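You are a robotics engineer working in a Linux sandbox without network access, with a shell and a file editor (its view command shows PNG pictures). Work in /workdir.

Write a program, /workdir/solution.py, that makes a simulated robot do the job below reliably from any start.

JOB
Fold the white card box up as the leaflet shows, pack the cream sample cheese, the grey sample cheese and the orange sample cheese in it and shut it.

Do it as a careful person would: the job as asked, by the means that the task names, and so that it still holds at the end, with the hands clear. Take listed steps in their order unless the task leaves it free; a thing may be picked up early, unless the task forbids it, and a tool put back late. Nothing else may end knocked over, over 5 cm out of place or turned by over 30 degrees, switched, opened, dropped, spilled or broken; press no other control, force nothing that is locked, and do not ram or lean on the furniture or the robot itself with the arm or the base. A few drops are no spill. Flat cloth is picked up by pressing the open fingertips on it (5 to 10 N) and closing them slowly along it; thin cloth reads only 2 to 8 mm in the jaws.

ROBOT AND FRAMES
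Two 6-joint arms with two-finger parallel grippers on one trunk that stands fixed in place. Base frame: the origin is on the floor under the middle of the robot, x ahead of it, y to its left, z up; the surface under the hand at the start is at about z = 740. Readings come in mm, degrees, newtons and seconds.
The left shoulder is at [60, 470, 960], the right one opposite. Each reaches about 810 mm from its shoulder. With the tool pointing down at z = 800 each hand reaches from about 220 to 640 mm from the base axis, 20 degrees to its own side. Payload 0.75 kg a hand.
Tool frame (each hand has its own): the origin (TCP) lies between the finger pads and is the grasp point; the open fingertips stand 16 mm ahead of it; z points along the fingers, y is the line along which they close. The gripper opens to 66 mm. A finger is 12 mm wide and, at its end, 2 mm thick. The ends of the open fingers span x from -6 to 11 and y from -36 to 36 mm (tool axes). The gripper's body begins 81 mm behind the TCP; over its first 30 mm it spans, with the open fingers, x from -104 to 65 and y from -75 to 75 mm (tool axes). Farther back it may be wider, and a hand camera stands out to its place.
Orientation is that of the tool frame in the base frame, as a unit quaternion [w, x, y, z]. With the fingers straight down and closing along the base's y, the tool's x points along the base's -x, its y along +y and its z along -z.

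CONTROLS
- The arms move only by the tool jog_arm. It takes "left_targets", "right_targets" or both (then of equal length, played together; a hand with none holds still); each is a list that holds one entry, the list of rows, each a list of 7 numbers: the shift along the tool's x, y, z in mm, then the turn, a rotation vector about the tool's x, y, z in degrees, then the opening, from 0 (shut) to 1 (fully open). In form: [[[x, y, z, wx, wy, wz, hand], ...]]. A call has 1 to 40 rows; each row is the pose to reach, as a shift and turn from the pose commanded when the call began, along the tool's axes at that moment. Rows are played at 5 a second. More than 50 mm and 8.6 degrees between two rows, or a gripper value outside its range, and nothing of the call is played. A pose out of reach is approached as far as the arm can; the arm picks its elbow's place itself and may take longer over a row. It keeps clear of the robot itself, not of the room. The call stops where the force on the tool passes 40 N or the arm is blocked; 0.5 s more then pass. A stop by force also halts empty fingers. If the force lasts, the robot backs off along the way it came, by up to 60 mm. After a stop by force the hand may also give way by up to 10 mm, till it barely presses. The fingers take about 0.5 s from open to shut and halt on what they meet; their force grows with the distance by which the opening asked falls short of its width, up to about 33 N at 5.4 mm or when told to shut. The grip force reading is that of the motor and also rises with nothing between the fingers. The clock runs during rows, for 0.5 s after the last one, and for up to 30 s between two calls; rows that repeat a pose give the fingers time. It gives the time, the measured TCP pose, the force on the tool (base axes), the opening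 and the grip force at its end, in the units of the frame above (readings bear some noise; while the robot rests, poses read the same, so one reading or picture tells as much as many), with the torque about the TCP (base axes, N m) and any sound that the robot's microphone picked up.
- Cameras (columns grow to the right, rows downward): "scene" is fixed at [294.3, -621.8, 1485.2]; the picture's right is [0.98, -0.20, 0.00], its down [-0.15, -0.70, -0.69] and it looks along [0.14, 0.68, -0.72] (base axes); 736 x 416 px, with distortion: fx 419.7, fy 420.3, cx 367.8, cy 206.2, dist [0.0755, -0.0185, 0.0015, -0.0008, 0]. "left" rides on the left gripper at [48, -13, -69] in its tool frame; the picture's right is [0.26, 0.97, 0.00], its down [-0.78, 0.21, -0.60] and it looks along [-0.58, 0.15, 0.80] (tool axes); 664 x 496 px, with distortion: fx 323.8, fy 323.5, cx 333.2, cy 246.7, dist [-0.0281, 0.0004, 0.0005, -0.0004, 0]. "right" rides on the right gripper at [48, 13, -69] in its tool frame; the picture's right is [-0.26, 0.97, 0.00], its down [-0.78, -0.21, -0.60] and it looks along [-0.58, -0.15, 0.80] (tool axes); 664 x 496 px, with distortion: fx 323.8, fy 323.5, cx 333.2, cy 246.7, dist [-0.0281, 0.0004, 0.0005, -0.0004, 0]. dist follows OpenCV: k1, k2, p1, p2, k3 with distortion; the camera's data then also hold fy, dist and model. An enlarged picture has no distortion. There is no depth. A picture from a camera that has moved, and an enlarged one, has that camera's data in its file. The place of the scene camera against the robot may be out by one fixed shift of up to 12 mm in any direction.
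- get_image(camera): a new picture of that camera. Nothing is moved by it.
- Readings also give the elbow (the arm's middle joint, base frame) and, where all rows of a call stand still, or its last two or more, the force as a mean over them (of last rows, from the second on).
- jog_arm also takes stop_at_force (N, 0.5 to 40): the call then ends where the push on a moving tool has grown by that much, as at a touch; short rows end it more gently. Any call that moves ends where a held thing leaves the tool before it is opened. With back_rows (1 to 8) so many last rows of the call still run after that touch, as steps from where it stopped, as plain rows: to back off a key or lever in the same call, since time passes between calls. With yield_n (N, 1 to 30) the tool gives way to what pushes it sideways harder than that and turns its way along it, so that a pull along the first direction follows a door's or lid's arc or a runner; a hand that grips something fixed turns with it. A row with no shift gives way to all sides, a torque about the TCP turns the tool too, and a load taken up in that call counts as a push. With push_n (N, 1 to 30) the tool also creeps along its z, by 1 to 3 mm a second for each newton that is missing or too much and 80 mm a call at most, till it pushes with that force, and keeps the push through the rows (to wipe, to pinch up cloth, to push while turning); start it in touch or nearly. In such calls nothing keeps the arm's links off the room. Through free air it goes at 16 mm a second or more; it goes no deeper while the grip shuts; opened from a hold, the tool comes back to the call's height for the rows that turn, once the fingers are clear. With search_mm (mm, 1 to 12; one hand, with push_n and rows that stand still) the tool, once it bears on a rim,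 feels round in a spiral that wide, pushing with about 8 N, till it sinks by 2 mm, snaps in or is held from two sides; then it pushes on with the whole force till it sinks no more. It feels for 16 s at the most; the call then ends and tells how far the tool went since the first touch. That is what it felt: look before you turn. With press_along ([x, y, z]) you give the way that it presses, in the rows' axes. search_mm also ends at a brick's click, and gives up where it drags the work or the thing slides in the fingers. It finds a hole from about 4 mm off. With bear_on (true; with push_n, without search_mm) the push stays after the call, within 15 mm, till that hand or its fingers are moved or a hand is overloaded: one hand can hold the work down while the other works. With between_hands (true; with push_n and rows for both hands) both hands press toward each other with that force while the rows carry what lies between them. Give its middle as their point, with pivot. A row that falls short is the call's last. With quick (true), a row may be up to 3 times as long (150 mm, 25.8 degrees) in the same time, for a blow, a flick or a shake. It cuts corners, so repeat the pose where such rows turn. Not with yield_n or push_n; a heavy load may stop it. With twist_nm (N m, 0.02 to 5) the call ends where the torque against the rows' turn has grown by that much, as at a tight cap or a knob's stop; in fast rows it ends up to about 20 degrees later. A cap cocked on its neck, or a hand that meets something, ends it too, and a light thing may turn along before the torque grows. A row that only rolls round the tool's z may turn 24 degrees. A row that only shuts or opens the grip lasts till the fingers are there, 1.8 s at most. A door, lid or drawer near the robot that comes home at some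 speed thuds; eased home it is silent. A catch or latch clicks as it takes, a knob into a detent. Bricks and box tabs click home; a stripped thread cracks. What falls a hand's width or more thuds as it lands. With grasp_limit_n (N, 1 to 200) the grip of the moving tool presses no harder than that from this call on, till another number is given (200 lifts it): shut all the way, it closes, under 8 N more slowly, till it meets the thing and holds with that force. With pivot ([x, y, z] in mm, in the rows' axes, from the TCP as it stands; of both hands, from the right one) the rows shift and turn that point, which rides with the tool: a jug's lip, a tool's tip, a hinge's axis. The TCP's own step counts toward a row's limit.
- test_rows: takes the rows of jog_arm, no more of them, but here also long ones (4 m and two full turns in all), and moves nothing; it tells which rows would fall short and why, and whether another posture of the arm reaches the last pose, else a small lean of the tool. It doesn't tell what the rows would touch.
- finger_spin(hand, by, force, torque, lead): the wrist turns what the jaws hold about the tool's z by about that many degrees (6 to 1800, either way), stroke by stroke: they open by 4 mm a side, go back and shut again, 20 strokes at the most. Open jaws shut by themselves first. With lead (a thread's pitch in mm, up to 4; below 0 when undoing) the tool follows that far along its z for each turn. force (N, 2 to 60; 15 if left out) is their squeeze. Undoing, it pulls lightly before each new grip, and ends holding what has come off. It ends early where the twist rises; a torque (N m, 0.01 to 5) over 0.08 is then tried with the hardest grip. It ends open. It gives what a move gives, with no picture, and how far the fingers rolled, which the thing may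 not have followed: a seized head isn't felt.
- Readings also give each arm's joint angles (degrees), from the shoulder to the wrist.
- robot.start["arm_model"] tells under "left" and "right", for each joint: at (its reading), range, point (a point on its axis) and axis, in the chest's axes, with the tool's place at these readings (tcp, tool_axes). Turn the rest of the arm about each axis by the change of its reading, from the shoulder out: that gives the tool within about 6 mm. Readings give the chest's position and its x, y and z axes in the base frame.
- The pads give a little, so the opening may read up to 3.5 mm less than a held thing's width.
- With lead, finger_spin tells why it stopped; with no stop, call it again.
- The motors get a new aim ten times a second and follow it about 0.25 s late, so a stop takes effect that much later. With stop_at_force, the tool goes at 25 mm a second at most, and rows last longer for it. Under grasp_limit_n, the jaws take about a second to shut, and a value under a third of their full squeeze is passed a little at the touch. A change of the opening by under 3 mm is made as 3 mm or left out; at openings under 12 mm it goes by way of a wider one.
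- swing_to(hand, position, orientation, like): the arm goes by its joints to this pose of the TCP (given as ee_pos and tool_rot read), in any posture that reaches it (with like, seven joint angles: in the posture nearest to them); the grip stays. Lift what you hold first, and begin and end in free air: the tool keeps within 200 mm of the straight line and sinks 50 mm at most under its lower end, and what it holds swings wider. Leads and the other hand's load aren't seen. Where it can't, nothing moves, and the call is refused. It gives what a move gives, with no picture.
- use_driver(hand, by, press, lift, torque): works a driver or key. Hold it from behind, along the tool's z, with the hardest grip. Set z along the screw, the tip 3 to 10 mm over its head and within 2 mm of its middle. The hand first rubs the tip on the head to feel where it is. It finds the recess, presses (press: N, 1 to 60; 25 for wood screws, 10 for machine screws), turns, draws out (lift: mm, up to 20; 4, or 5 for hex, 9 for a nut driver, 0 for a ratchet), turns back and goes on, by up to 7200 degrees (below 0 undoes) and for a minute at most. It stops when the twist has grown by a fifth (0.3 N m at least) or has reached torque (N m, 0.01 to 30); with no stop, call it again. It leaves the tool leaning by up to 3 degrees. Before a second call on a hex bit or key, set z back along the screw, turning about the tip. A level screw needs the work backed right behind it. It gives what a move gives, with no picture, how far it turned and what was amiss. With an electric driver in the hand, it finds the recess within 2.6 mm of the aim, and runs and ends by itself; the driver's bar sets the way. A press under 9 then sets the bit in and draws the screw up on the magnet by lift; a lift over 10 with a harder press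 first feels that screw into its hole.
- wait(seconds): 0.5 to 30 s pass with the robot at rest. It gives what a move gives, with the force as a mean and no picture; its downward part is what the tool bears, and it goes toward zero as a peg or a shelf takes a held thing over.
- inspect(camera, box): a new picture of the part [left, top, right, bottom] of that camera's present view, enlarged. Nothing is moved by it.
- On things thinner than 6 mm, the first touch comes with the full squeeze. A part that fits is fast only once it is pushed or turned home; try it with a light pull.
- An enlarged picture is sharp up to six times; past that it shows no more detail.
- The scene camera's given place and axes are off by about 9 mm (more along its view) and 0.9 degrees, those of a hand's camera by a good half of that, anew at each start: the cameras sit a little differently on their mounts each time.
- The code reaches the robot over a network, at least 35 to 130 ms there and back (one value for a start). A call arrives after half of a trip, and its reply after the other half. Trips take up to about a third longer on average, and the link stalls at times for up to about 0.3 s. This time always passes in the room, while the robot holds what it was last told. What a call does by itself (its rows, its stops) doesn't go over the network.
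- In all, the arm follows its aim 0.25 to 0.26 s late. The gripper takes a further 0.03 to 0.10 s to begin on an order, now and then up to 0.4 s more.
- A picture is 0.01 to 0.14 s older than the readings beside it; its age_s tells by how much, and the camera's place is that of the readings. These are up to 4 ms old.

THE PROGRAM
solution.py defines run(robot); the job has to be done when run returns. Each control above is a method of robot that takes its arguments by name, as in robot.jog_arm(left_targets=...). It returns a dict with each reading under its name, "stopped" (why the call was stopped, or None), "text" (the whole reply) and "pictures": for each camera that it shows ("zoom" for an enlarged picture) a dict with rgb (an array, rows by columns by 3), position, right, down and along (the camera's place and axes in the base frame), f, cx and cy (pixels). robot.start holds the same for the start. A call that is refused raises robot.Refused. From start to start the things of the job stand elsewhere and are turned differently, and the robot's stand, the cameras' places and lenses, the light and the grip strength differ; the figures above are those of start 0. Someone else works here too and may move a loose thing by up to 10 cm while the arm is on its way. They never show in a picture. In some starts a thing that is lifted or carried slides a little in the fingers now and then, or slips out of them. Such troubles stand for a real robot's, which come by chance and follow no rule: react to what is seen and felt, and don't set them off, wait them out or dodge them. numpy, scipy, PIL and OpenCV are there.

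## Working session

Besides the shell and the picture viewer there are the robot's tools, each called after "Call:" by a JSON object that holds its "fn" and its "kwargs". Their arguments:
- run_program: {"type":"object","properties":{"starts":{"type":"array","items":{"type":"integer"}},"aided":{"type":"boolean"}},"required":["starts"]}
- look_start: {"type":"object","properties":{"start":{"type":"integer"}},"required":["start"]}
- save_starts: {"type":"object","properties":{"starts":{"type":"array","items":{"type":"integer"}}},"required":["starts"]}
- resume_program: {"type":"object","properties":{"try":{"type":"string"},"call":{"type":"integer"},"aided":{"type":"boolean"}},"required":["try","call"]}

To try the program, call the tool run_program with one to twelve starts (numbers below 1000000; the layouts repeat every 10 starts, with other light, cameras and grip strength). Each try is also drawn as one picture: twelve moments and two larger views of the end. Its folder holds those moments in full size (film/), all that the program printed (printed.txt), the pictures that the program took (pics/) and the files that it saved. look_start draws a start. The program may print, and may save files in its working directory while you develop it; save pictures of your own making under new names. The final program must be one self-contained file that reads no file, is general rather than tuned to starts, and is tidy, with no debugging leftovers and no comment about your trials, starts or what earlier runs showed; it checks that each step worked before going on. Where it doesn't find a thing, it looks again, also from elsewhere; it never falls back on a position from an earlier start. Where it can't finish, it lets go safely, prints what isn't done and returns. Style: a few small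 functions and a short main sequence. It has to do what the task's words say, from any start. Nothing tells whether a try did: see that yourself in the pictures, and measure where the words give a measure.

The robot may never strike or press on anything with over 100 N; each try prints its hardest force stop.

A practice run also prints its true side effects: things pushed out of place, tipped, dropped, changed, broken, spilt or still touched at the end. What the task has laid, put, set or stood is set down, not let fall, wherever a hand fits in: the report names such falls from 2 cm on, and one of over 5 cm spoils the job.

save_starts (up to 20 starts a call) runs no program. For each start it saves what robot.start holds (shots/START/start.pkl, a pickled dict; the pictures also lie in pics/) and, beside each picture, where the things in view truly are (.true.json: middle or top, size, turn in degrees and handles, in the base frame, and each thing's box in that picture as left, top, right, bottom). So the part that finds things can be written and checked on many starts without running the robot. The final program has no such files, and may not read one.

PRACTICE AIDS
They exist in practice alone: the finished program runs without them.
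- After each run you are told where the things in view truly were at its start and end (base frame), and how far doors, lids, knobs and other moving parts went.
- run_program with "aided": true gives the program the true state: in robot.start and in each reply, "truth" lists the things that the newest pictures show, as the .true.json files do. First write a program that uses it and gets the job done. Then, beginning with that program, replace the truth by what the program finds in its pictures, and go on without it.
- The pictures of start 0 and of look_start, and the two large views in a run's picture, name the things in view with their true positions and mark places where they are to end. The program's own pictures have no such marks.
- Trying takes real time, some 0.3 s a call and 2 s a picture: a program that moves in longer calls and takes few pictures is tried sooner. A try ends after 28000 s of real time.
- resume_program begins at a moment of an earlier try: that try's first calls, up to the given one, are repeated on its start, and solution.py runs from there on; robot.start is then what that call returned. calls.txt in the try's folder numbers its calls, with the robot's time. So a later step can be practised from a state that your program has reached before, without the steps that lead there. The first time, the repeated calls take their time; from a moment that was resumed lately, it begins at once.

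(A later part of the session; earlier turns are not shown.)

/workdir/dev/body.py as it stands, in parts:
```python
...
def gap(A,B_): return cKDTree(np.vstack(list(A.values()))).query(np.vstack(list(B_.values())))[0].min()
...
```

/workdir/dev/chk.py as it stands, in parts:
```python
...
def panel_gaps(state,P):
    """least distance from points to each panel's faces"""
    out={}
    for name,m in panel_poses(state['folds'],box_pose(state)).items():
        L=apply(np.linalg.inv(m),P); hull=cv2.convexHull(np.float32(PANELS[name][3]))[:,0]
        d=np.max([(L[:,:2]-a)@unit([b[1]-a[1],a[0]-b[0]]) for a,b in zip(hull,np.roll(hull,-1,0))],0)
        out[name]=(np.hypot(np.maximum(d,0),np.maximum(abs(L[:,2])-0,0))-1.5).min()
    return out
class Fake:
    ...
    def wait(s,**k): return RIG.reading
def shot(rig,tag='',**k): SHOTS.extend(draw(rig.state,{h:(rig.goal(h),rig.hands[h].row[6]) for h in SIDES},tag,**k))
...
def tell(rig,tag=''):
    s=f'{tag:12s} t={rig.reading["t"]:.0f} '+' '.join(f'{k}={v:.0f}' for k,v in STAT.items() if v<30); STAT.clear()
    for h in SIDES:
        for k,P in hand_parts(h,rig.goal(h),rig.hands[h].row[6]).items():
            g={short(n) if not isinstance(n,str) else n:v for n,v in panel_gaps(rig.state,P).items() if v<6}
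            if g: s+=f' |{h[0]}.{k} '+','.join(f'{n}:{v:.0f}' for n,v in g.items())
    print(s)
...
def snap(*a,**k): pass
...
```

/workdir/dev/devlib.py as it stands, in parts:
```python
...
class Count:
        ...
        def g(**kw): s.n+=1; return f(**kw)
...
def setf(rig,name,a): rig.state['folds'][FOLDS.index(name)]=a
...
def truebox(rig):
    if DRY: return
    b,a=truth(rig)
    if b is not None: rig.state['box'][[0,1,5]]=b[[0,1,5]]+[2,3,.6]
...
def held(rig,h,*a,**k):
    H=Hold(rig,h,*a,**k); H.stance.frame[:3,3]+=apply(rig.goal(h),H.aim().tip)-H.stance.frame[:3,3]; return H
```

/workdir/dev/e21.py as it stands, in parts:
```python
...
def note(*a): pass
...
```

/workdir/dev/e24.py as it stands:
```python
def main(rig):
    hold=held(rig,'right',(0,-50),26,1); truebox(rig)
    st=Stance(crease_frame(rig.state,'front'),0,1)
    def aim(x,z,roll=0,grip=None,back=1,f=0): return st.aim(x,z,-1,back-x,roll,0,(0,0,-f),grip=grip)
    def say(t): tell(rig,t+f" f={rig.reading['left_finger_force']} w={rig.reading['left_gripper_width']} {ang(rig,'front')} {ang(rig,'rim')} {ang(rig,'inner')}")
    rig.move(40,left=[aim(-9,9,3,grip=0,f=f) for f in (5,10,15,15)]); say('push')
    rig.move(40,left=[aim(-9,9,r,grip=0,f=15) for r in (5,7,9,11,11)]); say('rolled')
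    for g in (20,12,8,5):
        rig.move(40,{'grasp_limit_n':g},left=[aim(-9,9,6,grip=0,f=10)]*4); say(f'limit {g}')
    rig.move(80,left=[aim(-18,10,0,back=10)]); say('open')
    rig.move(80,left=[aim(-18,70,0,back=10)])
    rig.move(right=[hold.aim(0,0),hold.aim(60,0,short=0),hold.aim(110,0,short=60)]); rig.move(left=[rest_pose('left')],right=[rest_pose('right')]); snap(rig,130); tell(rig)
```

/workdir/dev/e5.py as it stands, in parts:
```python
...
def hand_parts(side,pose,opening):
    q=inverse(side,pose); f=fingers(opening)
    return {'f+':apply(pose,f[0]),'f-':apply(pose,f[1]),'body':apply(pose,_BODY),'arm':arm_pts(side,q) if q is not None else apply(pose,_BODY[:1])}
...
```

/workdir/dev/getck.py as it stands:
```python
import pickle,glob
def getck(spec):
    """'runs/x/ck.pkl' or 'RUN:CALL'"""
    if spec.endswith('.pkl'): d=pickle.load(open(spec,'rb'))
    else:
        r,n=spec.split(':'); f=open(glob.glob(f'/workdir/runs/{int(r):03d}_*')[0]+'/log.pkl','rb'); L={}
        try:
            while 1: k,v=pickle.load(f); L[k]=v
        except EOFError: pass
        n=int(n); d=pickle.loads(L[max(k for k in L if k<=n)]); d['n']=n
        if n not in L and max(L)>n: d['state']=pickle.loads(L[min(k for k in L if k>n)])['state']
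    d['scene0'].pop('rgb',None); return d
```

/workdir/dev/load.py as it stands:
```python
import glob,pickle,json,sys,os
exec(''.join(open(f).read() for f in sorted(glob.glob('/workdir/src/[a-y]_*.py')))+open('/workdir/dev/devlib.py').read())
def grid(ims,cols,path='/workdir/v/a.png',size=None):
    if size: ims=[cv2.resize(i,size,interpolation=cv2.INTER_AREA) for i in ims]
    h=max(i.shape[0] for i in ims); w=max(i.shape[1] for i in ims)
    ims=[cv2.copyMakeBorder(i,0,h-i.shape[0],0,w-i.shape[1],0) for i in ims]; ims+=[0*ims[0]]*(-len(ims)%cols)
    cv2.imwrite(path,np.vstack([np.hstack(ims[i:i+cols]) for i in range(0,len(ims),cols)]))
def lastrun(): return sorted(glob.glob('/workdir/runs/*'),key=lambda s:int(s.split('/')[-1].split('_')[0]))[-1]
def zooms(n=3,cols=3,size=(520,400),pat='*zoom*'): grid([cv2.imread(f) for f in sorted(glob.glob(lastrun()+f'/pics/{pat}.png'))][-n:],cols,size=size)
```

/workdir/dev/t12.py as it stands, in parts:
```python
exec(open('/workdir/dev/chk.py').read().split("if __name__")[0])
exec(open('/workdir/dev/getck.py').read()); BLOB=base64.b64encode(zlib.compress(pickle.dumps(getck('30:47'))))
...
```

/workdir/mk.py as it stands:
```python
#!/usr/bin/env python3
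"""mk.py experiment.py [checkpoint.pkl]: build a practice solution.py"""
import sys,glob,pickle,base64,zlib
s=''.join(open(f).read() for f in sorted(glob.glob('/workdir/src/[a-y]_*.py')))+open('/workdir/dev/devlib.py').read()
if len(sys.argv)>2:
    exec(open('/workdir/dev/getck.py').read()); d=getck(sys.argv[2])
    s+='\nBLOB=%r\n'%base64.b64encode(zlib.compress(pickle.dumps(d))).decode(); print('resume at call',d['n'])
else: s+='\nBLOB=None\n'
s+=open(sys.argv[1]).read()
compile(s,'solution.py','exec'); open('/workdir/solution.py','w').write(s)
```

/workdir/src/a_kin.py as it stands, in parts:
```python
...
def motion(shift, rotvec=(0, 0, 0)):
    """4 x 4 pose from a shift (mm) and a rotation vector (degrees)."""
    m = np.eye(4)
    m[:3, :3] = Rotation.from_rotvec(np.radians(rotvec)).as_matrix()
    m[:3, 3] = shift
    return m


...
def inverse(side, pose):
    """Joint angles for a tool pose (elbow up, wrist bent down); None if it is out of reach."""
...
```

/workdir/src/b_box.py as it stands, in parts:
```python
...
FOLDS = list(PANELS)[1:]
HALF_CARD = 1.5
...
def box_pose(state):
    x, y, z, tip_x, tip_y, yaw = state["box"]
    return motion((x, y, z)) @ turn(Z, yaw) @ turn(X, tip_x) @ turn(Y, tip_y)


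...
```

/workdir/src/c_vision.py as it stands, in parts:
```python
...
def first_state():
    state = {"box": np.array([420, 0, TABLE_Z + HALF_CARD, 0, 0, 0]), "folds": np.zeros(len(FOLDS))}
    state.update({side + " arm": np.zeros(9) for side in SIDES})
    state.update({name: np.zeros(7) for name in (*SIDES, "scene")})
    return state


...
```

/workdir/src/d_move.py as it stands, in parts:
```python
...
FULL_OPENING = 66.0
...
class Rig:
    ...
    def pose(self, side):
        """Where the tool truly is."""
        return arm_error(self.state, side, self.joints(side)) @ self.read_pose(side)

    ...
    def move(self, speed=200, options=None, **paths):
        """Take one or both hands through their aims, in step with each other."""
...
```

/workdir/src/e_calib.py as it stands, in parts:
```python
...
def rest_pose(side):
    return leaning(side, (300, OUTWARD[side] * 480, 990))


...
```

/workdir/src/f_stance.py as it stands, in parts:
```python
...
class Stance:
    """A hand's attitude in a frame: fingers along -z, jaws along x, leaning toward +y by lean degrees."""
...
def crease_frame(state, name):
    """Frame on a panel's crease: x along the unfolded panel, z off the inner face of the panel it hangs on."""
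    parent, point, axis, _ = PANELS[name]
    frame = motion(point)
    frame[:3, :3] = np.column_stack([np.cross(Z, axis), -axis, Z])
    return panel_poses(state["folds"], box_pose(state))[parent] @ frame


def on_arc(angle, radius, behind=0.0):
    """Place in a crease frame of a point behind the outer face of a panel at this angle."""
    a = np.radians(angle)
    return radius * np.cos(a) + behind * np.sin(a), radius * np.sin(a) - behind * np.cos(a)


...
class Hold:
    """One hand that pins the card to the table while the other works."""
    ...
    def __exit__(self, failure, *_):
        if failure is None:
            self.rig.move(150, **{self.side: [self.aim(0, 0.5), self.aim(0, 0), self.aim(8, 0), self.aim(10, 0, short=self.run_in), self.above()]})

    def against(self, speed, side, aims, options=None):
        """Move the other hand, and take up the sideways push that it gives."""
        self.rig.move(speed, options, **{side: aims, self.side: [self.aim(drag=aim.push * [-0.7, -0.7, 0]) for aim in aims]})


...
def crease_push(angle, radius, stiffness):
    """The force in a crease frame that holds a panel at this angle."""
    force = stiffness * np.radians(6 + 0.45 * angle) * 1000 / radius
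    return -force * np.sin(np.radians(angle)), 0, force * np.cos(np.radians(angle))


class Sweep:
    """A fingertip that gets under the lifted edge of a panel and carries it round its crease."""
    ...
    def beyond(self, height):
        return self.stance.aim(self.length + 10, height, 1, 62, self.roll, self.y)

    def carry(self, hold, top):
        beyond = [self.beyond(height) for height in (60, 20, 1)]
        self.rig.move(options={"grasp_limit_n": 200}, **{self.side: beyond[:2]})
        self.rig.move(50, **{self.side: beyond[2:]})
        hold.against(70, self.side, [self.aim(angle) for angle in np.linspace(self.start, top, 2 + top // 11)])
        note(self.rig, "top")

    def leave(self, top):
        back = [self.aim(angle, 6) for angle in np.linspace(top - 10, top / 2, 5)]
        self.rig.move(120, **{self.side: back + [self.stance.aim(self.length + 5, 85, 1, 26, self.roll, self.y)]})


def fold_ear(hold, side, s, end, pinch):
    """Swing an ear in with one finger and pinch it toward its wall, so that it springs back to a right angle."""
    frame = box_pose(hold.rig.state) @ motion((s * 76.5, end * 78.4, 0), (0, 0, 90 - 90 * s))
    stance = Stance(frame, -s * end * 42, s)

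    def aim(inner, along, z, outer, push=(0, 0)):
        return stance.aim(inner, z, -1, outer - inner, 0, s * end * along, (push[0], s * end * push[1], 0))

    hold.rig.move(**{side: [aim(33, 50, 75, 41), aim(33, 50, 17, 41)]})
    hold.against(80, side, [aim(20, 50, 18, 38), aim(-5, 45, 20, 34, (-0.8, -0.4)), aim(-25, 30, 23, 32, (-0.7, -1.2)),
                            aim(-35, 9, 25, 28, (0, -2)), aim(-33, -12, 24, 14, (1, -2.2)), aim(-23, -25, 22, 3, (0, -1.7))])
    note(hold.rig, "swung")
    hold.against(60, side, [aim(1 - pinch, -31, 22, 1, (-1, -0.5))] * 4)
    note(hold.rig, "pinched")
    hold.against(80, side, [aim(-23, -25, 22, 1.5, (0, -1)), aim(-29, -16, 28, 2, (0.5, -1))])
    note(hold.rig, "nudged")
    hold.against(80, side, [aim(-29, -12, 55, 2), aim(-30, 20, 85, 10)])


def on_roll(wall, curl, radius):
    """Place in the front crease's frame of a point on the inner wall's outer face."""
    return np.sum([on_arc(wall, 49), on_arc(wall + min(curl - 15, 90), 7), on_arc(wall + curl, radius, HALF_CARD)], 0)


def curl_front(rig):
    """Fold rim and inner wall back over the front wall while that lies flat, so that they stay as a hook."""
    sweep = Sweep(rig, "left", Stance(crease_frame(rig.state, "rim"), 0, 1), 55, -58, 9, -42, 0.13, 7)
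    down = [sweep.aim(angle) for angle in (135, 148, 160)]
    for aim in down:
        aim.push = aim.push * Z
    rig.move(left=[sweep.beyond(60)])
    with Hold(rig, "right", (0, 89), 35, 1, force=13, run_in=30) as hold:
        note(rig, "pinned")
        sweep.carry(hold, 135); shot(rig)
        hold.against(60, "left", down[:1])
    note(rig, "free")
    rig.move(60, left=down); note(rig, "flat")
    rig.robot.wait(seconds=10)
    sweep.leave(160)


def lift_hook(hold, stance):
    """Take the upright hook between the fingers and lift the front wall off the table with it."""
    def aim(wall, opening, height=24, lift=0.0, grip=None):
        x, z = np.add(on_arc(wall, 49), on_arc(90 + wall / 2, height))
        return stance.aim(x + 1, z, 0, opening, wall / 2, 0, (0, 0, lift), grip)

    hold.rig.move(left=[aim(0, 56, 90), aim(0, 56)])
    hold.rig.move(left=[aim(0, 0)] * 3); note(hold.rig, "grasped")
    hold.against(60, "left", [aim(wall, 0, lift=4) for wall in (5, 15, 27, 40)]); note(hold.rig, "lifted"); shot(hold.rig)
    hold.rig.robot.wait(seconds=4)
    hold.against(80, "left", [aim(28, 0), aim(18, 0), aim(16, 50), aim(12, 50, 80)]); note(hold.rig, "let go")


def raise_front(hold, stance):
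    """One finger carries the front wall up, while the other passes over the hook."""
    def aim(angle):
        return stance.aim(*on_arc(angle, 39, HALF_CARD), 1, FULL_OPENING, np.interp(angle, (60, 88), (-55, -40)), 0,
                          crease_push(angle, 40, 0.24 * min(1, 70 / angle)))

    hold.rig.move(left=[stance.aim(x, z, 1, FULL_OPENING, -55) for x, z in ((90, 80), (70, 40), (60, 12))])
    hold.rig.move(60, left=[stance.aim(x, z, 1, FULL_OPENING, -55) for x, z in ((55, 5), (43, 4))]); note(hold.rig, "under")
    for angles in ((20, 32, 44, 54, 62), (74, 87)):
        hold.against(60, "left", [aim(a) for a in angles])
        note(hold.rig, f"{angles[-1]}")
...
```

Call:
{"fn": "resume_program", "kwargs": {"try": "045_start0", "call": 144, "aided": true}}

```text
start 0: the program ran to its end; ended at 350 s after 0 calls; force stops 0; side effects: sample pack is still touched; sample pack front is still touched; sample pack inner is still touched; picture: runs/046_start0/film.png
truly, at the start (base frame, mm): white card box middle [449.0, 17.0, 741.0], turned 172.0 degrees; cream sample cheese middle [337.0, 265.0, 759.0], turned 144.0 degrees; white card box inside top [448.0, 15.0, 743.0], turned 172.0 degrees; grey sample cheese middle [674.0, 209.0, 758.0], turned 148.0 degrees; orange sample cheese middle [491.0, 255.0, 757.0], turned -140.0 degrees; white card box right back ear middle [334.0, -74.0, 741.0], turned to 0.0 degrees (shut 90.0, open 0.0); white card box back wall middle [434.0, -89.0, 741.0], turned to -0.0 degrees (shut 90.0, open 0.0); white card box right side middle [348.0, 31.0, 741.0], turned to -0.0 degrees (shut 90.0, open 0.0); white card box right lid wing middle [330.0, -179.0, 741.0], turned to 0.0 degrees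 (shut 90.0, open 0.0); white card box lid middle [420.0, -189.0, 741.0], turned to 0.0 degrees (shut 90.0, open 0.0); white card box left back ear middle [534.0, -102.0, 741.0], turned to 0.0 degrees (shut 90.0, open 0.0); white card box inner wall middle [471.0, 177.0, 741.0], turned to 0.0 degrees (shut 90.0, open 0.0); white card box right front ear middle [363.0, 137.0, 741.0], turned to -0.0 degrees (shut 90.0, open 0.0); white card box left lid wing middle [510.0, -204.0, 741.0], turned to 0.0 degrees (shut 90.0, open 0.0); white card box wall top middle [467.0, 149.0, 741.0], turned to -0.0 degrees (shut 90.0, open 0.0); white card box left side middle [549.0, 3.0, 741.0], turned to -0.0 degrees (shut 90.0, open 0.0)
truly, at the end (base frame, mm): white card box middle [402.0, -81.0, 741.0], turned 178.0 degrees; cream sample cheese middle [337.0, 265.0, 759.0], turned 144.0 degrees; white card box inside top [402.0, -83.0, 743.0], turned 178.0 degrees; grey sample cheese middle [674.0, 209.0, 758.0], turned 148.0 degrees; orange sample cheese middle [491.0, 255.0, 757.0], turned -140.0 degrees; white card box inner wall middle [405.0, -6.0, 769.0], turned to 110.6 degrees (shut 90.0, open 0.0); white card box front wall middle [405.0, 0.0, 766.0], turned to 90.4 degrees (shut 90.0, open 0.0); white card box wall top middle [405.0, -3.0, 792.0], turned to 69.5 degrees (shut 90.0, open 0.0); white card box left back ear middle [450.0, -168.0, 766.0], turned to 74.4 degrees (shut 90.0, open 0.0); white card box back wall middle [400.0, -187.0, 741.0], turned to 0.2 degrees (shut 90.0, open 0.0); white card box right back ear middle [351.0, -159.0, 766.0], turned to 88.1 degrees (shut 90.0, open 0.0); white card box left side middle [479.0, -83.0, 766.0], turned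 to 89.1 degrees (shut 90.0, open 0.0); white card box right side middle [326.0, -79.0, 766.0], turned to 90.0 degrees (shut 90.0, open 0.0); white card box lid middle [397.0, -288.0, 742.0], turned to -0.1 degrees (shut 90.0, open 0.0); white card box left lid wing middle [488.0, -294.0, 742.0], turned to 0.5 degrees (shut 90.0, open 0.0); white card box right lid wing middle [306.0, -289.0, 742.0], turned to 0.2 degrees (shut 90.0, open 0.0)
truly, parts that move: white card box right back ear turns from 90 (shut) to 0 (open) degrees: 0 at the start, 0 to 88.1 on the way, 88.1 at the end; white card box back wall turns from 90 (shut) to 0 (open) degrees: -0 at the start, -0 to 0.2 on the way, 0.2 at the end; white card box right side turns from 90 (shut) to 0 (open) degrees: -0 at the start, -0 to 90 on the way, 90 at the end; white card box right lid wing turns from 90 (shut) to 0 (open) degrees: 0 at the start, 0 to 0.2 on the way, 0.2 at the end; white card box lid turns from 90 (shut) to 0 (open) degrees: 0 at the start, -0.1 to 0 on the way, -0.1 at the end; white card box left back ear turns from 90 (shut) to 0 (open) degrees: 0 at the start, 0 to 74.4 on the way, 74.4 at the end; white card box inner wall turns from 90 (shut) to 0 (open) degrees: 0 at the start, 0 to 110.6 on the way, 110.6 at the end; white card box right front ear turns from 90 (shut) to 0 (open) degrees: -0 at the start, -0 to -0 on the way, -0 at the end
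FAILED the left hand cannot reach [408.  -0. 767.]
```

```bash
cd /workdir; python3 - <<'E'
s=open('dev/e24.py').read()
s=s.replace("'front'),0,1)","'front'),-16,1)")
s=s.replace("    rig.move(40,left=[aim(-9,9,3,grip=0,f=f)","""    rig.move(80,left=[aim(-18,60,0,back=10),aim(-18,8,0,back=10)])
    rig.move(40,left=[aim(-9,8,0,grip=0)]*6); say('shut')
    rig.move(40,left=[aim(-9,9,3,grip=0,f=f)""")
open('dev/e24.py','w').write(s)
E
dev/ck dev/e24.py 44:142 | cut -c1-150;./mk.py dev/e24.py 44:142
```

```text
shut f=9 w=60 0.0 80.0 14.0 t=350    
push f=9 w=60 0.0 80.0 14.0 t=351 hh=26   
rolled f=9 w=60 0.0 80.0 14.0 t=353 lq1=24 hh=11   
limit 20 f=9 w=60 0.0 80.0 14.0 t=355 lq1=27 hh=16   
limit 12 f=9 w=60 0.0 80.0 14.0 t=356 lq1=29 hh=21   
limit 8 f=9 w=60 0.0 80.0 14.0 t=357 lq1=29 hh=21   
limit 5 f=9 w=60 0.0 80.0 14.0 t=359 lq1=29 hh=21   
open f=9 w=60 0.0 80.0 14.0 t=360 hh=26  
resume at call 142
```

Call:
{"fn": "resume_program", "kwargs": {"try": "044_start0", "call": 142, "aided": true}}

```text
start 0: the program ran to its end; ended at 367 s after 13 calls; force stops 0; side effects: none; picture: runs/047_start0/film.png
truly, at the start (base frame, mm): white card box middle [449.0, 17.0, 741.0], turned 172.0 degrees; cream sample cheese middle [337.0, 265.0, 759.0], turned 144.0 degrees; white card box inside top [448.0, 15.0, 743.0], turned 172.0 degrees; grey sample cheese middle [674.0, 209.0, 758.0], turned 148.0 degrees; orange sample cheese middle [491.0, 255.0, 757.0], turned -140.0 degrees; white card box right back ear middle [334.0, -74.0, 741.0], turned to 0.0 degrees (shut 90.0, open 0.0); white card box back wall middle [434.0, -89.0, 741.0], turned to -0.0 degrees (shut 90.0, open 0.0); white card box right side middle [348.0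, 31.0, 741.0], turned to -0.0 degrees (shut 90.0, open 0.0); white card box right lid wing middle [330.0, -179.0, 741.0], turned to 0.0 degrees (shut 90.0, open 0.0); white card box lid middle [420.0, -189.0, 741.0], turned to 0.0 degrees (shut 90.0, open 0.0); white card box left back ear middle [534.0, -102.0, 741.0], turned to 0.0 degrees (shut 90.0, open 0.0); white card box inner wall middle [471.0, 177.0, 741.0], turned to 0.0 degrees (shut 90.0, open 0.0); white card box right front ear middle [363.0, 137.0, 741.0], turned to -0.0 degrees (shut 90.0, open 0.0); white card box left lid wing middle [510.0, -204.0, 741.0], turned to 0.0 degrees (shut 90.0, open 0.0); white card box wall top middle [467.0, 149.0, 741.0], turned to -0.0 degrees (shut 90.0, open 0.0); white card box left side middle [549.0, 3.0, 741.0], turned to -0.0 degrees (shut 90.0, open 0.0)
truly, at the end (base frame, mm): white card box middle [400.0, -80.0, 741.0], turned 179.0 degrees; cream sample cheese middle [337.0, 265.0, 759.0], turned 144.0 degrees; white card box inside top [400.0, -82.0, 743.0], turned 179.0 degrees; grey sample cheese middle [674.0, 209.0, 758.0], turned 148.0 degrees; orange sample cheese middle [491.0, 255.0, 757.0], turned -140.0 degrees; white card box lid flap middle [393.0, -383.0, 741.0], turned to 0.0 degrees (shut 90.0, open 0.0); white card box right lid wing middle [305.0, -288.0, 742.0], turned to 0.2 degrees (shut 90.0, open 0.0); white card box lid middle [396.0, -287.0, 742.0], turned to -0.1 degrees (shut 90.0, open 0.0); white card box left lid wing middle [486.0, -292.0, 742.0], turned to 0.5 degrees (shut 90.0, open 0.0); white card box right back ear middle [350.0, -158.0, 766.0], turned to 88.4 degrees (shut 90.0, open 0.0); white card box back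 wall middle [398.0, -186.0, 742.0], turned to 0.1 degrees (shut 90.0, open 0.0); white card box left back ear middle [449.0, -167.0, 767.0], turned to 74.1 degrees (shut 90.0, open 0.0)
truly, parts that move: white card box right back ear turns from 90 (shut) to 0 (open) degrees: 0 at the start, 0 to 88.4 on the way, 88.4 at the end; white card box back wall turns from 90 (shut) to 0 (open) degrees: -0 at the start, -0 to 0.3 on the way, 0.1 at the end; white card box right side turns from 90 (shut) to 0 (open) degrees: -0 at the start, -0 to 90 on the way, 89.8 at the end; white card box right lid wing turns from 90 (shut) to 0 (open) degrees: 0 at the start, 0 to 0.2 on the way, 0.2 at the end; white card box lid turns from 90 (shut) to 0 (open) degrees: 0 at the start, -0.2 to 0 on the way, -0.1 at the end; white card box left back ear turns from 90 (shut) to 0 (open) degrees: 0 at the start, 0 to 74.4 on the way, 74.1 at the end; white card box inner wall turns from 90 (shut) to 0 (open) degrees: 0 at the start, 0 to 106.7 on the way, 98.6 at the end; white card box right front ear turns from 90 (shut) to 0 (open) degrees: -0 at the start, -0 to -0 on the way, -0 at the end
[144] shut f=32.9 w=8.2 89.8 74.8 105.5 t=350 box [402 -80 741   0  -1] front=90 inner=106 rim=75 be+=74 be-=88 s+=89 s-=90 |l e[-2  1 -6] F[-3  6  4] w8 |r e[5 0 0] F[-1 -1 17] w7
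[145] push f=32.7 w=8.4 90.4 77.2 103.2 t=352 box [402 -80 741   0  -1] inner=103 rim=77 |l e[-2  1 -7] F[-2  9 13] w8
[146] rolled f=33.0 w=11.3 90.6 79.6 100.9 t=353 box [402 -80 741   0  -1] inner=101 rim=80 |l e[-1  3 -7] F[-10  20  15] w11 |r e[ 5  0 -1] F[-2 -1 16] w7 heard: click, click
[147] limit 20 f=19.3 w=9.1 90.4 79.6 100.9 t=355 box [402 -80 741   0  -1]  |l e[-2  2 -7] F[ 6 -4  1] w9 |r e[5 0 0] F[ 0 -2 16] w7
[148] limit 12 f=14.0 w=9.2 90.3 79.6 100.8 t=356 box [402 -80 741   0  -1] 
[149] limit 8 f=7.1 w=9.5 90.3 79.6 100.8 t=358 box [402 -80 741   0  -1] 
[150] limit 5 f=7.6 w=9.5 90.3 79.6 100.8 t=359 box [402 -80 741   0  -1] 
[151] open f=0.0 w=27.8 89.5 80.5 98.6 t=360 box [402 -80 741   0  -1] inner=99 |l e[-3 -1 -2] F[ 10 -18  -6] w28
[155]  t=367 box [400 -80 741   0  -1]
```

```bash
cd /workdir; python3 - <<'E'
s=open('src/f_stance.py').read()
s=s.replace("[aim(-23, -25, 22, 1.5, (0, -1)), aim(-29, -16, 28, 2, (0.5, -1))]","[aim(-23, -25, 22, 1.5, (-1, -1)), aim(-29, -16, 28, 1.5, (-0.7, -1))]")
a=s.index('def curl_front')
s=s[:a]+'''def curl_front(rig):
    """Fold rim and inner wall back over the front wall while that lies flat, so that they stay as a hook."""
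    sweep = Sweep(rig, "left", Stance(crease_frame(rig.state, "rim"), 0, 1), 55, -58, 9, -42, 0.13, 7)
    rig.move(left=[sweep.beyond(60)])
    with Hold(rig, "right", (0, 89), 35, 1, force=13, run_in=30) as hold:
        note(rig, "pinned")
        sweep.carry(hold, 135); shot(rig)
        rig.robot.wait(seconds=10)
        sweep.leave(135)


def lift_hook(hold, hook):
    """Take the hook between the fingers and lift the front wall off the table with it."""
    stance = Stance(crease_frame(hold.rig.state, "front"), -22, 1)

    def aim(wall, opening, height=26, lift=0.0):
        x, z = np.add(on_arc(wall, 49), on_arc(hook + wall / 2, height))
        return stance.aim(x + 1, z, 0, opening, hook - 90 + wall / 2, 0, (0, 0, lift))

    hold.rig.move(left=[aim(0, 56, 90), aim(0, 56)])
    hold.rig.move(left=[aim(0, 0)] * 3); note(hold.rig, "grasped")
    hold.against(60, "left", [aim(wall, 0, lift=4) for wall in (5, 15, 27, 40, 50)]); note(hold.rig, "lifted"); shot(hold.rig)
    hold.rig.robot.wait(seconds=4)
    hold.against(80, "left", [aim(35, 0), aim(24, 0), aim(22, 50), aim(16, 50, 80)]); note(hold.rig, "let go")


def raise_front(hold, stance):
    """One finger carries the front wall up, while the other passes over the hook."""
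    def aim(angle):
        return stance.aim(*on_arc(angle, 39, HALF_CARD), 1, FULL_OPENING, np.interp(angle, (60, 88), (-55, -40)), 0,
                          crease_push(angle, 40, 0.24 * min(1, 70 / angle)))

    hold.rig.move(left=[stance.aim(x, z, 1, FULL_OPENING, -55) for x, z in ((90, 80), (70, 40), (60, 12))])
    hold.rig.move(60, left=[stance.aim(x, z, 1, FULL_OPENING, -55) for x, z in ((55, 6), (43, 6))]); note(hold.rig, "under")
    for angles in ((22, 32, 44, 54, 62), (74, 87)):
        hold.against(60, "left", [aim(a) for a in angles])
        note(hold.rig, f"{angles[-1]}")
    shot(hold.rig)


def roll_over(hold, stance):
    """One finger keeps the front wall upright, while the other presses the inner wall down."""
    rig, bias = hold.rig, 0.0
    for curl, radius, push in ((62, 30, (-6, 0)), (82, 30, (-5, -1)), (100, 30, (-3, -3)), (115, 31, (-1, -4)), (130, 33, (0, -5)), (145, 34, (0, -4)), (160, 35, (0, -3))):
        x, z = on_roll(90, curl, radius)
        drop = max(z - 39, 0)
        aim = stance.aim(x, z, -1, np.hypot(1.5 - x, drop), -np.degrees(np.arctan2(drop, 1.5 - x)), 0, (push[0] + bias, 0, push[1]))
        hold.against(40, "left", [aim])
        error = stance.frame[:3, 0] @ (rig.pose("left") - aim.pose)[:3, 3]
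        bias = np.clip(bias - 0.3 * error, -3, 3)
        note(rig, f"{curl} {bias:.1f}")


def lock_front(rig, stance):
    """Pinch the double wall and rock it: leaning out lifts the tabs over the floor, leaning in drives them home."""
    def aim(roll, width=10, press=0.0):
        return stance.aim(1 - width / 2, 11, 0, 0, roll, 0, (0, 0, -press))

    rig.move(40, left=[aim(2, 18)] * 5); note(rig, "shut")
    clicks = 0
    for out in (-9, -6, -11, -6, -9):
        rig.move(40, left=[aim(roll, 12) for roll in (0, out / 3, out * 2 / 3, out, out, -4, -4)]); note(rig, "out")
        clicks += rig.reading["text"].count("click")
        rig.move(40, left=[aim(roll, 10, press) for roll, press in ((-1, 3), (2, 8), (5, 13), (8, 15), (8, 15))]); note(rig, "in")
        clicks += rig.reading["text"].count("click")
        if clicks >= 2:
            break
    rig.move(80, left=[aim(0), stance.aim(-4, 14, 0, 30), stance.aim(-4, 90, 0, 30)])
'''
open('src/f_stance.py','w').write(s)
E
cat > dev/e25.py <<'E'
def main(rig):
    hold=held(rig,'right',(0,-25),20,1); hold.__exit__(None); truebox(rig)
    curl_front(rig); setf(rig,'rim',60); setf(rig,'inner',14); tell(rig,'curled'); truebox(rig)
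    with Hold(rig,'right',(0,0),22,1) as hold:
        lift_hook(hold,74); truebox(rig)
    with Hold(rig,'right',(0,-50),26,1) as hold:
        truebox(rig); st=Stance(crease_frame(rig.state,'front'),-12,1); raise_front(hold, st); roll_over(hold,st); lock_front(rig,st); tell(rig,'done')
        top=lambda z,f: st.aim(-4,z,0,4,0,0,(0,0,-f))
        rig.move(left=[top(70,0)]*3+[top(58,0)]); rig.move(40,left=[top(51,8),top(51,16),top(51,16)]); tell(rig,'press'); rig.move(left=[top(90,0)]); tell(rig,'off')
    rig.move(left=[rest_pose('left')],right=[rest_pose('right')]); snap(rig,130); tell(rig)
E
dev/ck dev/e25.py 42:106 | cut -c1-150 | head -22;./mk.py dev/e25.py 42:106
```

```text
  pinned     t=275    |r.body be+:3,be-:4
  top        t=281 hh=28   |r.body be+:3,be-:4
  grasped    t=292 lq4=23    
  lifted     t=294 lq4=28 hh=7  
  let go     t=296 hh=15  
  under      t=306 ltable=20 lq4=16   
  62         t=308 ltable=27 lq4=27   
  87         t=310 lq4=17   
  62 -3.0    t=311 lq4=17   
  82 -3.0    t=313 lq4=17   
  115 -3.0   t=315 hh=22   
  130 -3.0   t=316 hh=20   
  145 -3.0   t=317 hh=22   
  160 -3.0   t=318 hh=26   
  shut       t=319 hh=23   
  out        t=321 hh=29   
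  in         t=323 lq1=26 hh=16   
  out        t=325 hh=23   
  in         t=327 lq1=26 hh=16   
  out        t=329 hh=23   
  in         t=331 lq1=26 hh=16   
  out        t=333 hh=23   
resume at call 106
```

```bash
cd /workdir; python3 - <<'E'
s=open('src/f_stance.py').read()
s=s.replace("def roll_over(hold, stance):","def roll_over(hold, frame):").replace("        drop = max(z - 39, 0)\n","        drop, stance = max(z - 39, 0), Stance(frame, np.interp(curl, (82, 130), (0, -14)))\n")
open('src/f_stance.py','w').write(s)
s=open('dev/e25.py').read()
s=s.replace("(0,0),22,1","(0,-15),25,1").replace("'front'),-12,1); raise_front(hold, st); roll_over(hold,st);","'front'),-14,1); raise_front(hold, Stance(st.frame)); roll_over(hold,st.frame);")
open('dev/e25.py','w').write(s)
E
dev/ck dev/e25.py 42:106 | cut -c1-150 | head -14;./mk.py dev/e25.py 42:106
```

```text
  pinned     t=275    |r.body be+:3,be-:4
  top        t=281 hh=28   |r.body be+:3,be-:4
  grasped    t=292 lq4=23    
  lifted     t=294 lq4=28 hh=24  
  under      t=305 ltable=22 lq4=25   
  62         t=307 ltable=29   
  115 -3.0   t=313 hh=22   
  130 -3.0   t=314 hh=20   
  145 -3.0   t=315 hh=22   
  160 -3.0   t=316 hh=26   
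  shut       t=318 hh=23   
  out        t=320 hh=30   
  in         t=321 lq1=27 hh=16   
  out        t=323 hh=23   
resume at call 106
```

Call:
{"fn": "resume_program", "kwargs": {"try": "042_start0", "call": 106, "aided": true}}

```text
start 0: the program ran to its end; ended at 361 s after 46 calls; force stops 0; side effects: sample pack is still touched; picture: runs/048_start0/film.png
truly, at the start (base frame, mm): white card box middle [449.0, 17.0, 741.0], turned 172.0 degrees; cream sample cheese middle [337.0, 265.0, 759.0], turned 144.0 degrees; white card box inside top [448.0, 15.0, 743.0], turned 172.0 degrees; grey sample cheese middle [674.0, 209.0, 758.0], turned 148.0 degrees; orange sample cheese middle [491.0, 255.0, 757.0], turned -140.0 degrees; white card box right back ear middle [334.0, -74.0, 741.0], turned to 0.0 degrees (shut 90.0, open 0.0); white card box back wall middle [434.0, -89.0, 741.0], turned to -0.0 degrees (shut 90.0, open 0.0); white card box right side middle [348.0, 31.0, 741.0], turned to -0.0 degrees (shut 90.0, open 0.0); white card box right lid wing middle [330.0, -179.0, 741.0], turned to 0.0 degrees (shut 90.0, open 0.0); white card box lid middle [420.0, -189.0, 741.0], turned to 0.0 degrees (shut 90.0, open 0.0); white card box left back ear middle [534.0, -102.0, 741.0], turned to 0.0 degrees (shut 90.0, open 0.0); white card box inner wall middle [471.0, 177.0, 741.0], turned to 0.0 degrees (shut 90.0, open 0.0); white card box right front ear middle [363.0, 137.0, 741.0], turned to -0.0 degrees (shut 90.0, open 0.0); white card box left lid wing middle [510.0, -204.0, 741.0], turned to 0.0 degrees (shut 90.0, open 0.0); white card box wall top middle [467.0, 149.0, 741.0], turned to -0.0 degrees (shut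 90.0, open 0.0); white card box left side middle [549.0, 3.0, 741.0], turned to -0.0 degrees (shut 90.0, open 0.0)
truly, at the end (base frame, mm): white card box middle [405.0, -97.0, 741.0], turned 178.0 degrees; cream sample cheese middle [337.0, 265.0, 759.0], turned 144.0 degrees; white card box inside top [405.0, -98.0, 743.0], turned 178.0 degrees; grey sample cheese middle [674.0, 209.0, 758.0], turned 148.0 degrees; orange sample cheese middle [491.0, 255.0, 757.0], turned -140.0 degrees; white card box inner wall middle [410.0, 34.0, 789.0], turned to 43.6 degrees (shut 90.0, open 0.0); white card box left back ear middle [454.0, -177.0, 769.0], turned to 90.4 degrees (shut 90.0, open 0.0); white card box right back ear middle [351.0, -173.0, 768.0], turned to 90.5 degrees (shut 90.0, open 0.0); white card box back wall middle [401.0, -203.0, 742.0], turned to 0.1 degrees (shut 90.0, open 0.0); white card box left side middle [484.0, -100.0, 766.0], turned to 83.1 degrees (shut 90.0, open 0.0); white card box right side middle [326.0, -94.0, 766.0], turned to 85.2 degrees (shut 90.0, open 0.0); white card box wall top middle [410.0, 33.0, 762.0], turned to 28.5 degrees (shut 90.0, open 0.0); white card box left front ear middle [459.0, -16.0, 769.0], turned to 81.4 degrees (shut 90.0, open 0.0); white card box right front ear middle [358.0, -13.0, 768.0], turned to 83.0 degrees (shut 90.0, open 0.0); white card box front wall middle [409.0, 8.0, 750.0], turned to 21.1 degrees (shut 90.0, open 0.0); white card box lid middle [397.0, -304.0, 742.0], turned to -0.1 degrees (shut 90.0, open 0.0)
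truly, parts that move: white card box right back ear turns from 90 (shut) to 0 (open) degrees: 0 at the start, -25 to 172 on the way, 90.5 at the end; white card box back wall turns from 90 (shut) to 0 (open) degrees: -0 at the start, -0.1 to 1.2 on the way, 0.1 at the end; white card box right side turns from 90 (shut) to 0 (open) degrees: -0 at the start, -0 to 94.2 on the way, 85.2 at the end; white card box right lid wing turns from 90 (shut) to 0 (open) degrees: 0 at the start, 0 to 0.2 on the way, 0.2 at the end; white card box lid turns from 90 (shut) to 0 (open) degrees: 0 at the start, -0.2 to 0 on the way, -0.1 at the end; white card box left back ear turns from 90 (shut) to 0 (open) degrees: 0 at the start, -8 to 172 on the way, 90.4 at the end; white card box inner wall turns from 90 (shut) to 0 (open) degrees: 0 at the start, 0 to 101.7 on the way, 43.6 at the end; white card box right front ear turns from 90 (shut) to 0 (open) degrees: -0 at the start, -25 to 157.1 on the way, 83 at the end
] w7
[131]   62 2.5 t=326 box [399 -90 741   0  -1] inner=20 rim=46 front=72 be+=91 |l e[-4 -8  7] F[ 3  4 12] w56 |r e[-2  8 -1] F[-1 -4 14] w7
[132]   82 3.0 t=328 box [400 -90 741   0  -1] inner=31 rim=67 front=60 fe+=86 be-=92 |l e[-4 -2  1] F[-11  16   8] w53 |r e[-2  8  0] F[-2  0 14] w7
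[133]   100 3.0 t=329 box [400 -90 741   0  -1] inner=39 rim=76 fe+=88 be-=91 s+=89 |l e[-11  -4  -1] F[-13  15   9] w53 |r e[-2  8 -1] F[-1  3 16] w7
[134]   115 3.0 t=331 box [400 -90 741   0  -1] inner=91 rim=30 front=67 |l e[-10  -6   1] F[-12  11   8] w48 |r e[-2  8  0] F[-3  3 14] w7
[135]   130 3.0 t=332 box [400 -90 741   0  -1] inner=93 rim=28 |l e[-9 -6  9] F[  3 -14   9] w48
[136]   145 3.0 t=333 box [400 -90 741   0  -1]  |l e[-9 -9 16] F[  1 -12  13] w48 |r e[-2  7  0] F[ 0  7 12] w7
[137]   160 3.0 t=334 box [400 -90 741   0  -1]  |l e[ -9 -11  21] F[  0 -13  14] w47
[138]   shut t=335 box [401 -92 741   0  -1] inner=101 rim=20 front=66 fe-=91 fe+=92 |l e[ -7 -14  26] F[-14  18  23] w47 |r e[ 0  6 -1] F[ 0  5 14] w7
[139]   out t=337 box [403 -94 741   0  -2] front=57 fe+=88 |l e[ -4 -12  24] F[-14  18  22] w47 |r e[ 1  4 -1] F[ 1  5 14] w7
[140]   in t=339 box [403 -94 741   0  -2] inner=89 rim=33 |l e[ -3 -10  15] F[-6 11 27] w44
[141]   out t=341 box [403 -95 741   0  -2] rim=36 front=41 |l e[-2 -3 10] F[-12  18  15] w43 |r e[ 1  3 -1] F[ 1  4 15] w7
[142]   in t=343 box [404 -96 741   0  -2] front=34 inner=65 rim=60 fe-=86 s+=89 |l e[-1  4 -3] F[-6 10 19] w37 |r e[ 2  2 -1] F[ 1  4 15] w7
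[143]   out t=345 box [405 -97 741   0  -2] rim=1 front=78 inner=14 fe-=88 s+=83 s-=86 |l e[  1 -13  17] F[-7  8 12] w3 |r e[ 3  0 -1] F[ 0  2 16] w8
[144]   in t=347 box [405 -97 741   0  -2] front=87 |l e[  1 -18  18] F[-6 10 22] w3
[145]   out t=349 box [405 -97 741   0  -2] rim=-0 front=79 |l e[  0 -13  17] F[-5  8 12] w2 |r e[ 3  1 -1] F[ 2  3 16] w8
[146]   in t=351 box [405 -97 741   0  -2] rim=1 front=87 |l e[  1 -18  18] F[-5 10 21] w3
[147]   out t=353 box [405 -97 741   0  -2] rim=-2 front=80 |l e[  0 -14  17] F[-4  7 12] w2
[148]   in t=354 box [405 -97 741   0  -2] rim=0 front=87 |l e[  0 -18  18] F[-6 11 21] w3
[149] done t=357 box [405 -97 741   0  -2] inner=32 rim=18 front=46 fe-=83 fe+=81 |l e[-1  0 -3] F[-1  0 -6] w30
[151] press t=359 box [405 -97 741   0  -2] inner=86 front=-0 rim=48 |l e[ -3   2 -15] F[ 6 -8 10] w5
FAILED the arm was stopped: stopped in row 2 (left hand): the held thing left the tool; the commanded pose is now the measured one
```

```bash
cd /workdir; cut -c1-175 runs/048_start0/printed.txt | head -10
```

```text
[110]   pinned t=275 box [402 -75 742   0   1] fe-=82 fe+=81 inner=10 s-=83 s+=86 be-=90 be+=90 |l e[-2  2 -5] F[ 0 -1  3] w62 |r e[ 1  0 -1] F[-5 -6 17] w8
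[113]   top t=281 box [402 -74 742   0   1] inner=32 rim=100 |l e[ 1 -2  3] F[-7  7  7] w14
[116] curled t=296 box [402 -73 742   0   1] inner=15 rim=61 |l e[-1  2 -1] F[ 9 -5 -6] w26 |r e[1 1 0] F[10  8 -4] w8
[120]   grasped t=303 box [402 -73 741   0   1] inner=11 rim=65 |l e[ 0 -1 -2] F[-2  5  5] w2 |r e[ 0  1 -1] F[-4 -3 17] w8
[121]   lifted t=306 box [402 -73 741   0   1] rim=43 front=47 |l e[ 0  2 -4] F[-8 16 -3] w2
[123]   let go t=312 box [402 -73 741   0   1] rim=49 front=24 |l e[-2  1  0] F[  7 -12  -4] w50
[128]   under t=322 box [403 -72 741   0   0] be-=94 be+=96 s-=87 s+=88 |l e[-1  1 -3] F[-7  6  5] w65 |r e[1 6 5] F[-4  0 23] w4
[129]   62 t=324 box [403 -72 743   1   0] front=62 be+=99 be-=97 fe+=87 fe-=86 |l e[0 0 1] F[-1  5 -8] w65 |r e[1 9 6] F[-2 -1 21] w4
[130]   87 t=325 box [400 -89 741   0  -1] front=74 be-=112 fe-=89 be+=96 s-=92 |l e[-4 -5  1] F[-8 11  4] w65 |r e[-2  8  0] F[ 0  2 13] w7
[131]   62 2.5 t=326 box [399 -90 741   0  -1] inner=20 rim=46 front=72 be+=91 |l e[-4 -8  7] F[ 3  4 12] w56 |r e[-2  8 -1] F[-1 -4 14] w7
```

```bash
cd /workdir; cat > dev/t13.py <<'E'
import sys; sys.argv=sys.argv[:1]; __name__='x'
exec(open('/workdir/dev/chk.py').read())
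st=first_state(); 
for n in FOLDS:
    if not isinstance(n,str) and n[0]!='wing' or n=='front': st['folds'][FOLDS.index(n)]=90
res=[]
for ll,ly in ((-14,0),(-22,0),(-28,0),(-22,-10),(-22,10)):
  for u,v,lean,roll in [(u,v,l,r) for u in (0,12) for v,l in ((-30,15),(-22,22),(-15,28)) for r in (0,-12,-22,12,22)]:
    hh=eg=1e9; q1=0; q4=99
    for box in ((400,-80,-3),(412,-70,6)):
        st['box'][[0,1,5]]=box
        a=Stance(box_pose(st)@motion((u,v,1.5)),lean,1).aim(0,0,0,8,roll)
        q=inverse('right',a.pose)
        if q is None: hh=-99; break
        R=hand_parts('right',a.pose,8); g=panel_gaps(st,np.vstack([R['f+'],R['f-'],R['body']])); g.pop('floor'); eg=min(eg,min(g.values())); q4=min(q4,abs(q[4]))
        for r,x,z,w in ((0,-16,36,36),(8,-4,11,10)):
            b=Stance(crease_frame(st,'front'),ll,1).aim(x,z,0,w,r,ly); ql=inverse('left',b.pose)
            if ql is None: hh=-98; break
            hh=min(hh,gap(R,hand_parts('left',b.pose,w))); q1=max(q1,ql[1]); q4=min(q4,abs(ql[4]))
    res.append((round(hh),ll,ly,u,v,lean,roll,round(eg),round(q1),round(q4)))
for ll in (-14,-22,-28):
    for r in sorted([r for r in res if r[1]==ll and r[2]==0],reverse=True)[:7]: print(r)
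print(sorted([r for r in res if r[2]!=0],reverse=True)[:3])
E
python3 dev/t13.py
```

```text
(10, -14, 0, 12, -15, 28, -22, 0, 63, 59)
(9, -14, 0, 12, -22, 22, -22, 2, 63, 62)
(9, -14, 0, 0, -15, 28, -22, -1, 63, 57)
(8, -14, 0, 12, -30, 15, -22, 6, 63, 65)
(8, -14, 0, 0, -22, 22, -22, 0, 63, 60)
(7, -14, 0, 0, -30, 15, -22, 3, 63, 65)
(6, -14, 0, 12, -15, 28, -12, 6, 63, 46)
(19, -22, 0, 12, -15, 28, -22, 0, 60, 58)
(18, -22, 0, 12, -22, 22, -22, 2, 60, 58)
(15, -22, 0, 12, -30, 15, -22, 6, 60, 58)
(10, -22, 0, 12, -15, 28, -12, 6, 60, 46)
(10, -22, 0, 0, -15, 28, -22, -1, 60, 57)
(10, -22, 0, 0, -22, 22, -22, 0, 60, 58)
(9, -22, 0, 12, -22, 22, -12, 7, 60, 50)
(20, -28, 0, 12, -15, 28, -22, 0, 58, 53)
(18, -28, 0, 12, -22, 22, -22, 2, 58, 53)
(16, -28, 0, 0, -15, 28, -22, -1, 58, 53)
(16, -28, 0, 0, -22, 22, -22, 0, 58, 53)
(15, -28, 0, 12, -15, 28, -12, 6, 58, 46)
(15, -28, 0, 12, -30, 15, -22, 6, 58, 53)
(15, -28, 0, 0, -30, 15, -22, 3, 58, 53)
[(20, -22, 10, 12, -15, 28, -22, 0, 59, 57), (18, -22, 10, 12, -22, 22, -22, 2, 59, 57), (17, -22, 10, 0, -15, 28, -22, -1, 59, 57)]
```

```bash
cd /workdir; python3 - <<'E'
s=open('src/f_stance.py').read()
a=s.index('def raise_front'); b=s.index('def roll_over')
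s=s[:a]+'''def behind_front(frame, angle, clear=(0, 0)):
    """The outer finger behind the front wall at this angle, the inner one over the hook."""
    x, z = on_arc(angle, 39, HALF_CARD)
    push = np.add(crease_push(angle, 40, 0.24 * min(1, 65 / angle)), (0, 0, -2 * (angle > 60))) * (not any(clear))
    return Stance(frame).aim(x + clear[0], max(z, 6) + clear[1], 1, FULL_OPENING, np.interp(angle, (60, 88), (-55, -40)), 0, push)


def raise_front(hold, frame, start, top):
    hold.rig.move(left=[behind_front(frame, start, clear) for clear in ((50, 75), (30, 35), (20, 6))])
    hold.rig.move(60, left=[behind_front(frame, start, (x, 0)) for x in (16, 4)]); note(hold.rig, "under")
    hold.against(60, "left", [behind_front(frame, angle) for angle in np.linspace(start + 12, top, (top - start) // 11)])
    note(hold.rig, "raised"); shot(hold.rig)


def leave_front(rig, frame):
    rig.move(80, left=[behind_front(frame, angle, (3, 0)) for angle in (75, 60, 45)]
             + [behind_front(frame, 40, clear) for clear in ((20, 6), (50, 60))])


'''+s[b:]
s=s.replace("(5, 15, 27, 40, 50)","(5, 15, 27, 40)").replace("[aim(35, 0), aim(24, 0), aim(22, 50), aim(16, 50, 80)]","[aim(28, 0), aim(20, 0), aim(18, 50), aim(14, 50, 80)]")
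open('src/f_stance.py','w').write(s)
E
cat > dev/e26.py <<'E'
def main(rig):
    hold=held(rig,'right',(0,-15),25,1); truebox(rig); fr=crease_frame(rig.state,'front')
    raise_front(hold,fr,8,91); rig.robot.wait(seconds=10); leave_front(rig,fr); tell(rig,'left it'); hold.__exit__(None); truebox(rig)
    with Hold(rig,'right',(0,-108),20,1) as hold:
        truebox(rig); st=Stance(crease_frame(rig.state,'front'),-14,1); raise_front(hold, st.frame,40,87); roll_over(hold,st.frame); lock_front(rig,st); tell(rig,'done')
        top=lambda z,f: st.aim(-4,z,0,4,0,0,(0,0,-f))
        rig.move(left=[top(70,0)]*3+[top(58,0)]); rig.move(40,left=[top(51,8),top(51,16),top(51,16)]); tell(rig,'press'); rig.move(left=[top(90,0)]); tell(rig,'off')
    rig.move(left=[rest_pose('left')],right=[rest_pose('right')]); snap(rig,130); tell(rig)
E
dev/ck dev/e26.py 48:123 | cut -c1-150 | head -14;./mk.py dev/e26.py 48:123
```

```text
  under      t=317 ltable=22 lq4=25   
  raised     t=319 ltable=28 hh=26  
  in         t=345 lq1=28   
  in         t=349 lq1=28   
  in         t=353 lq1=28   
  in         t=356 lq1=28   
  in         t=360 lq1=28   
resume at call 123
```

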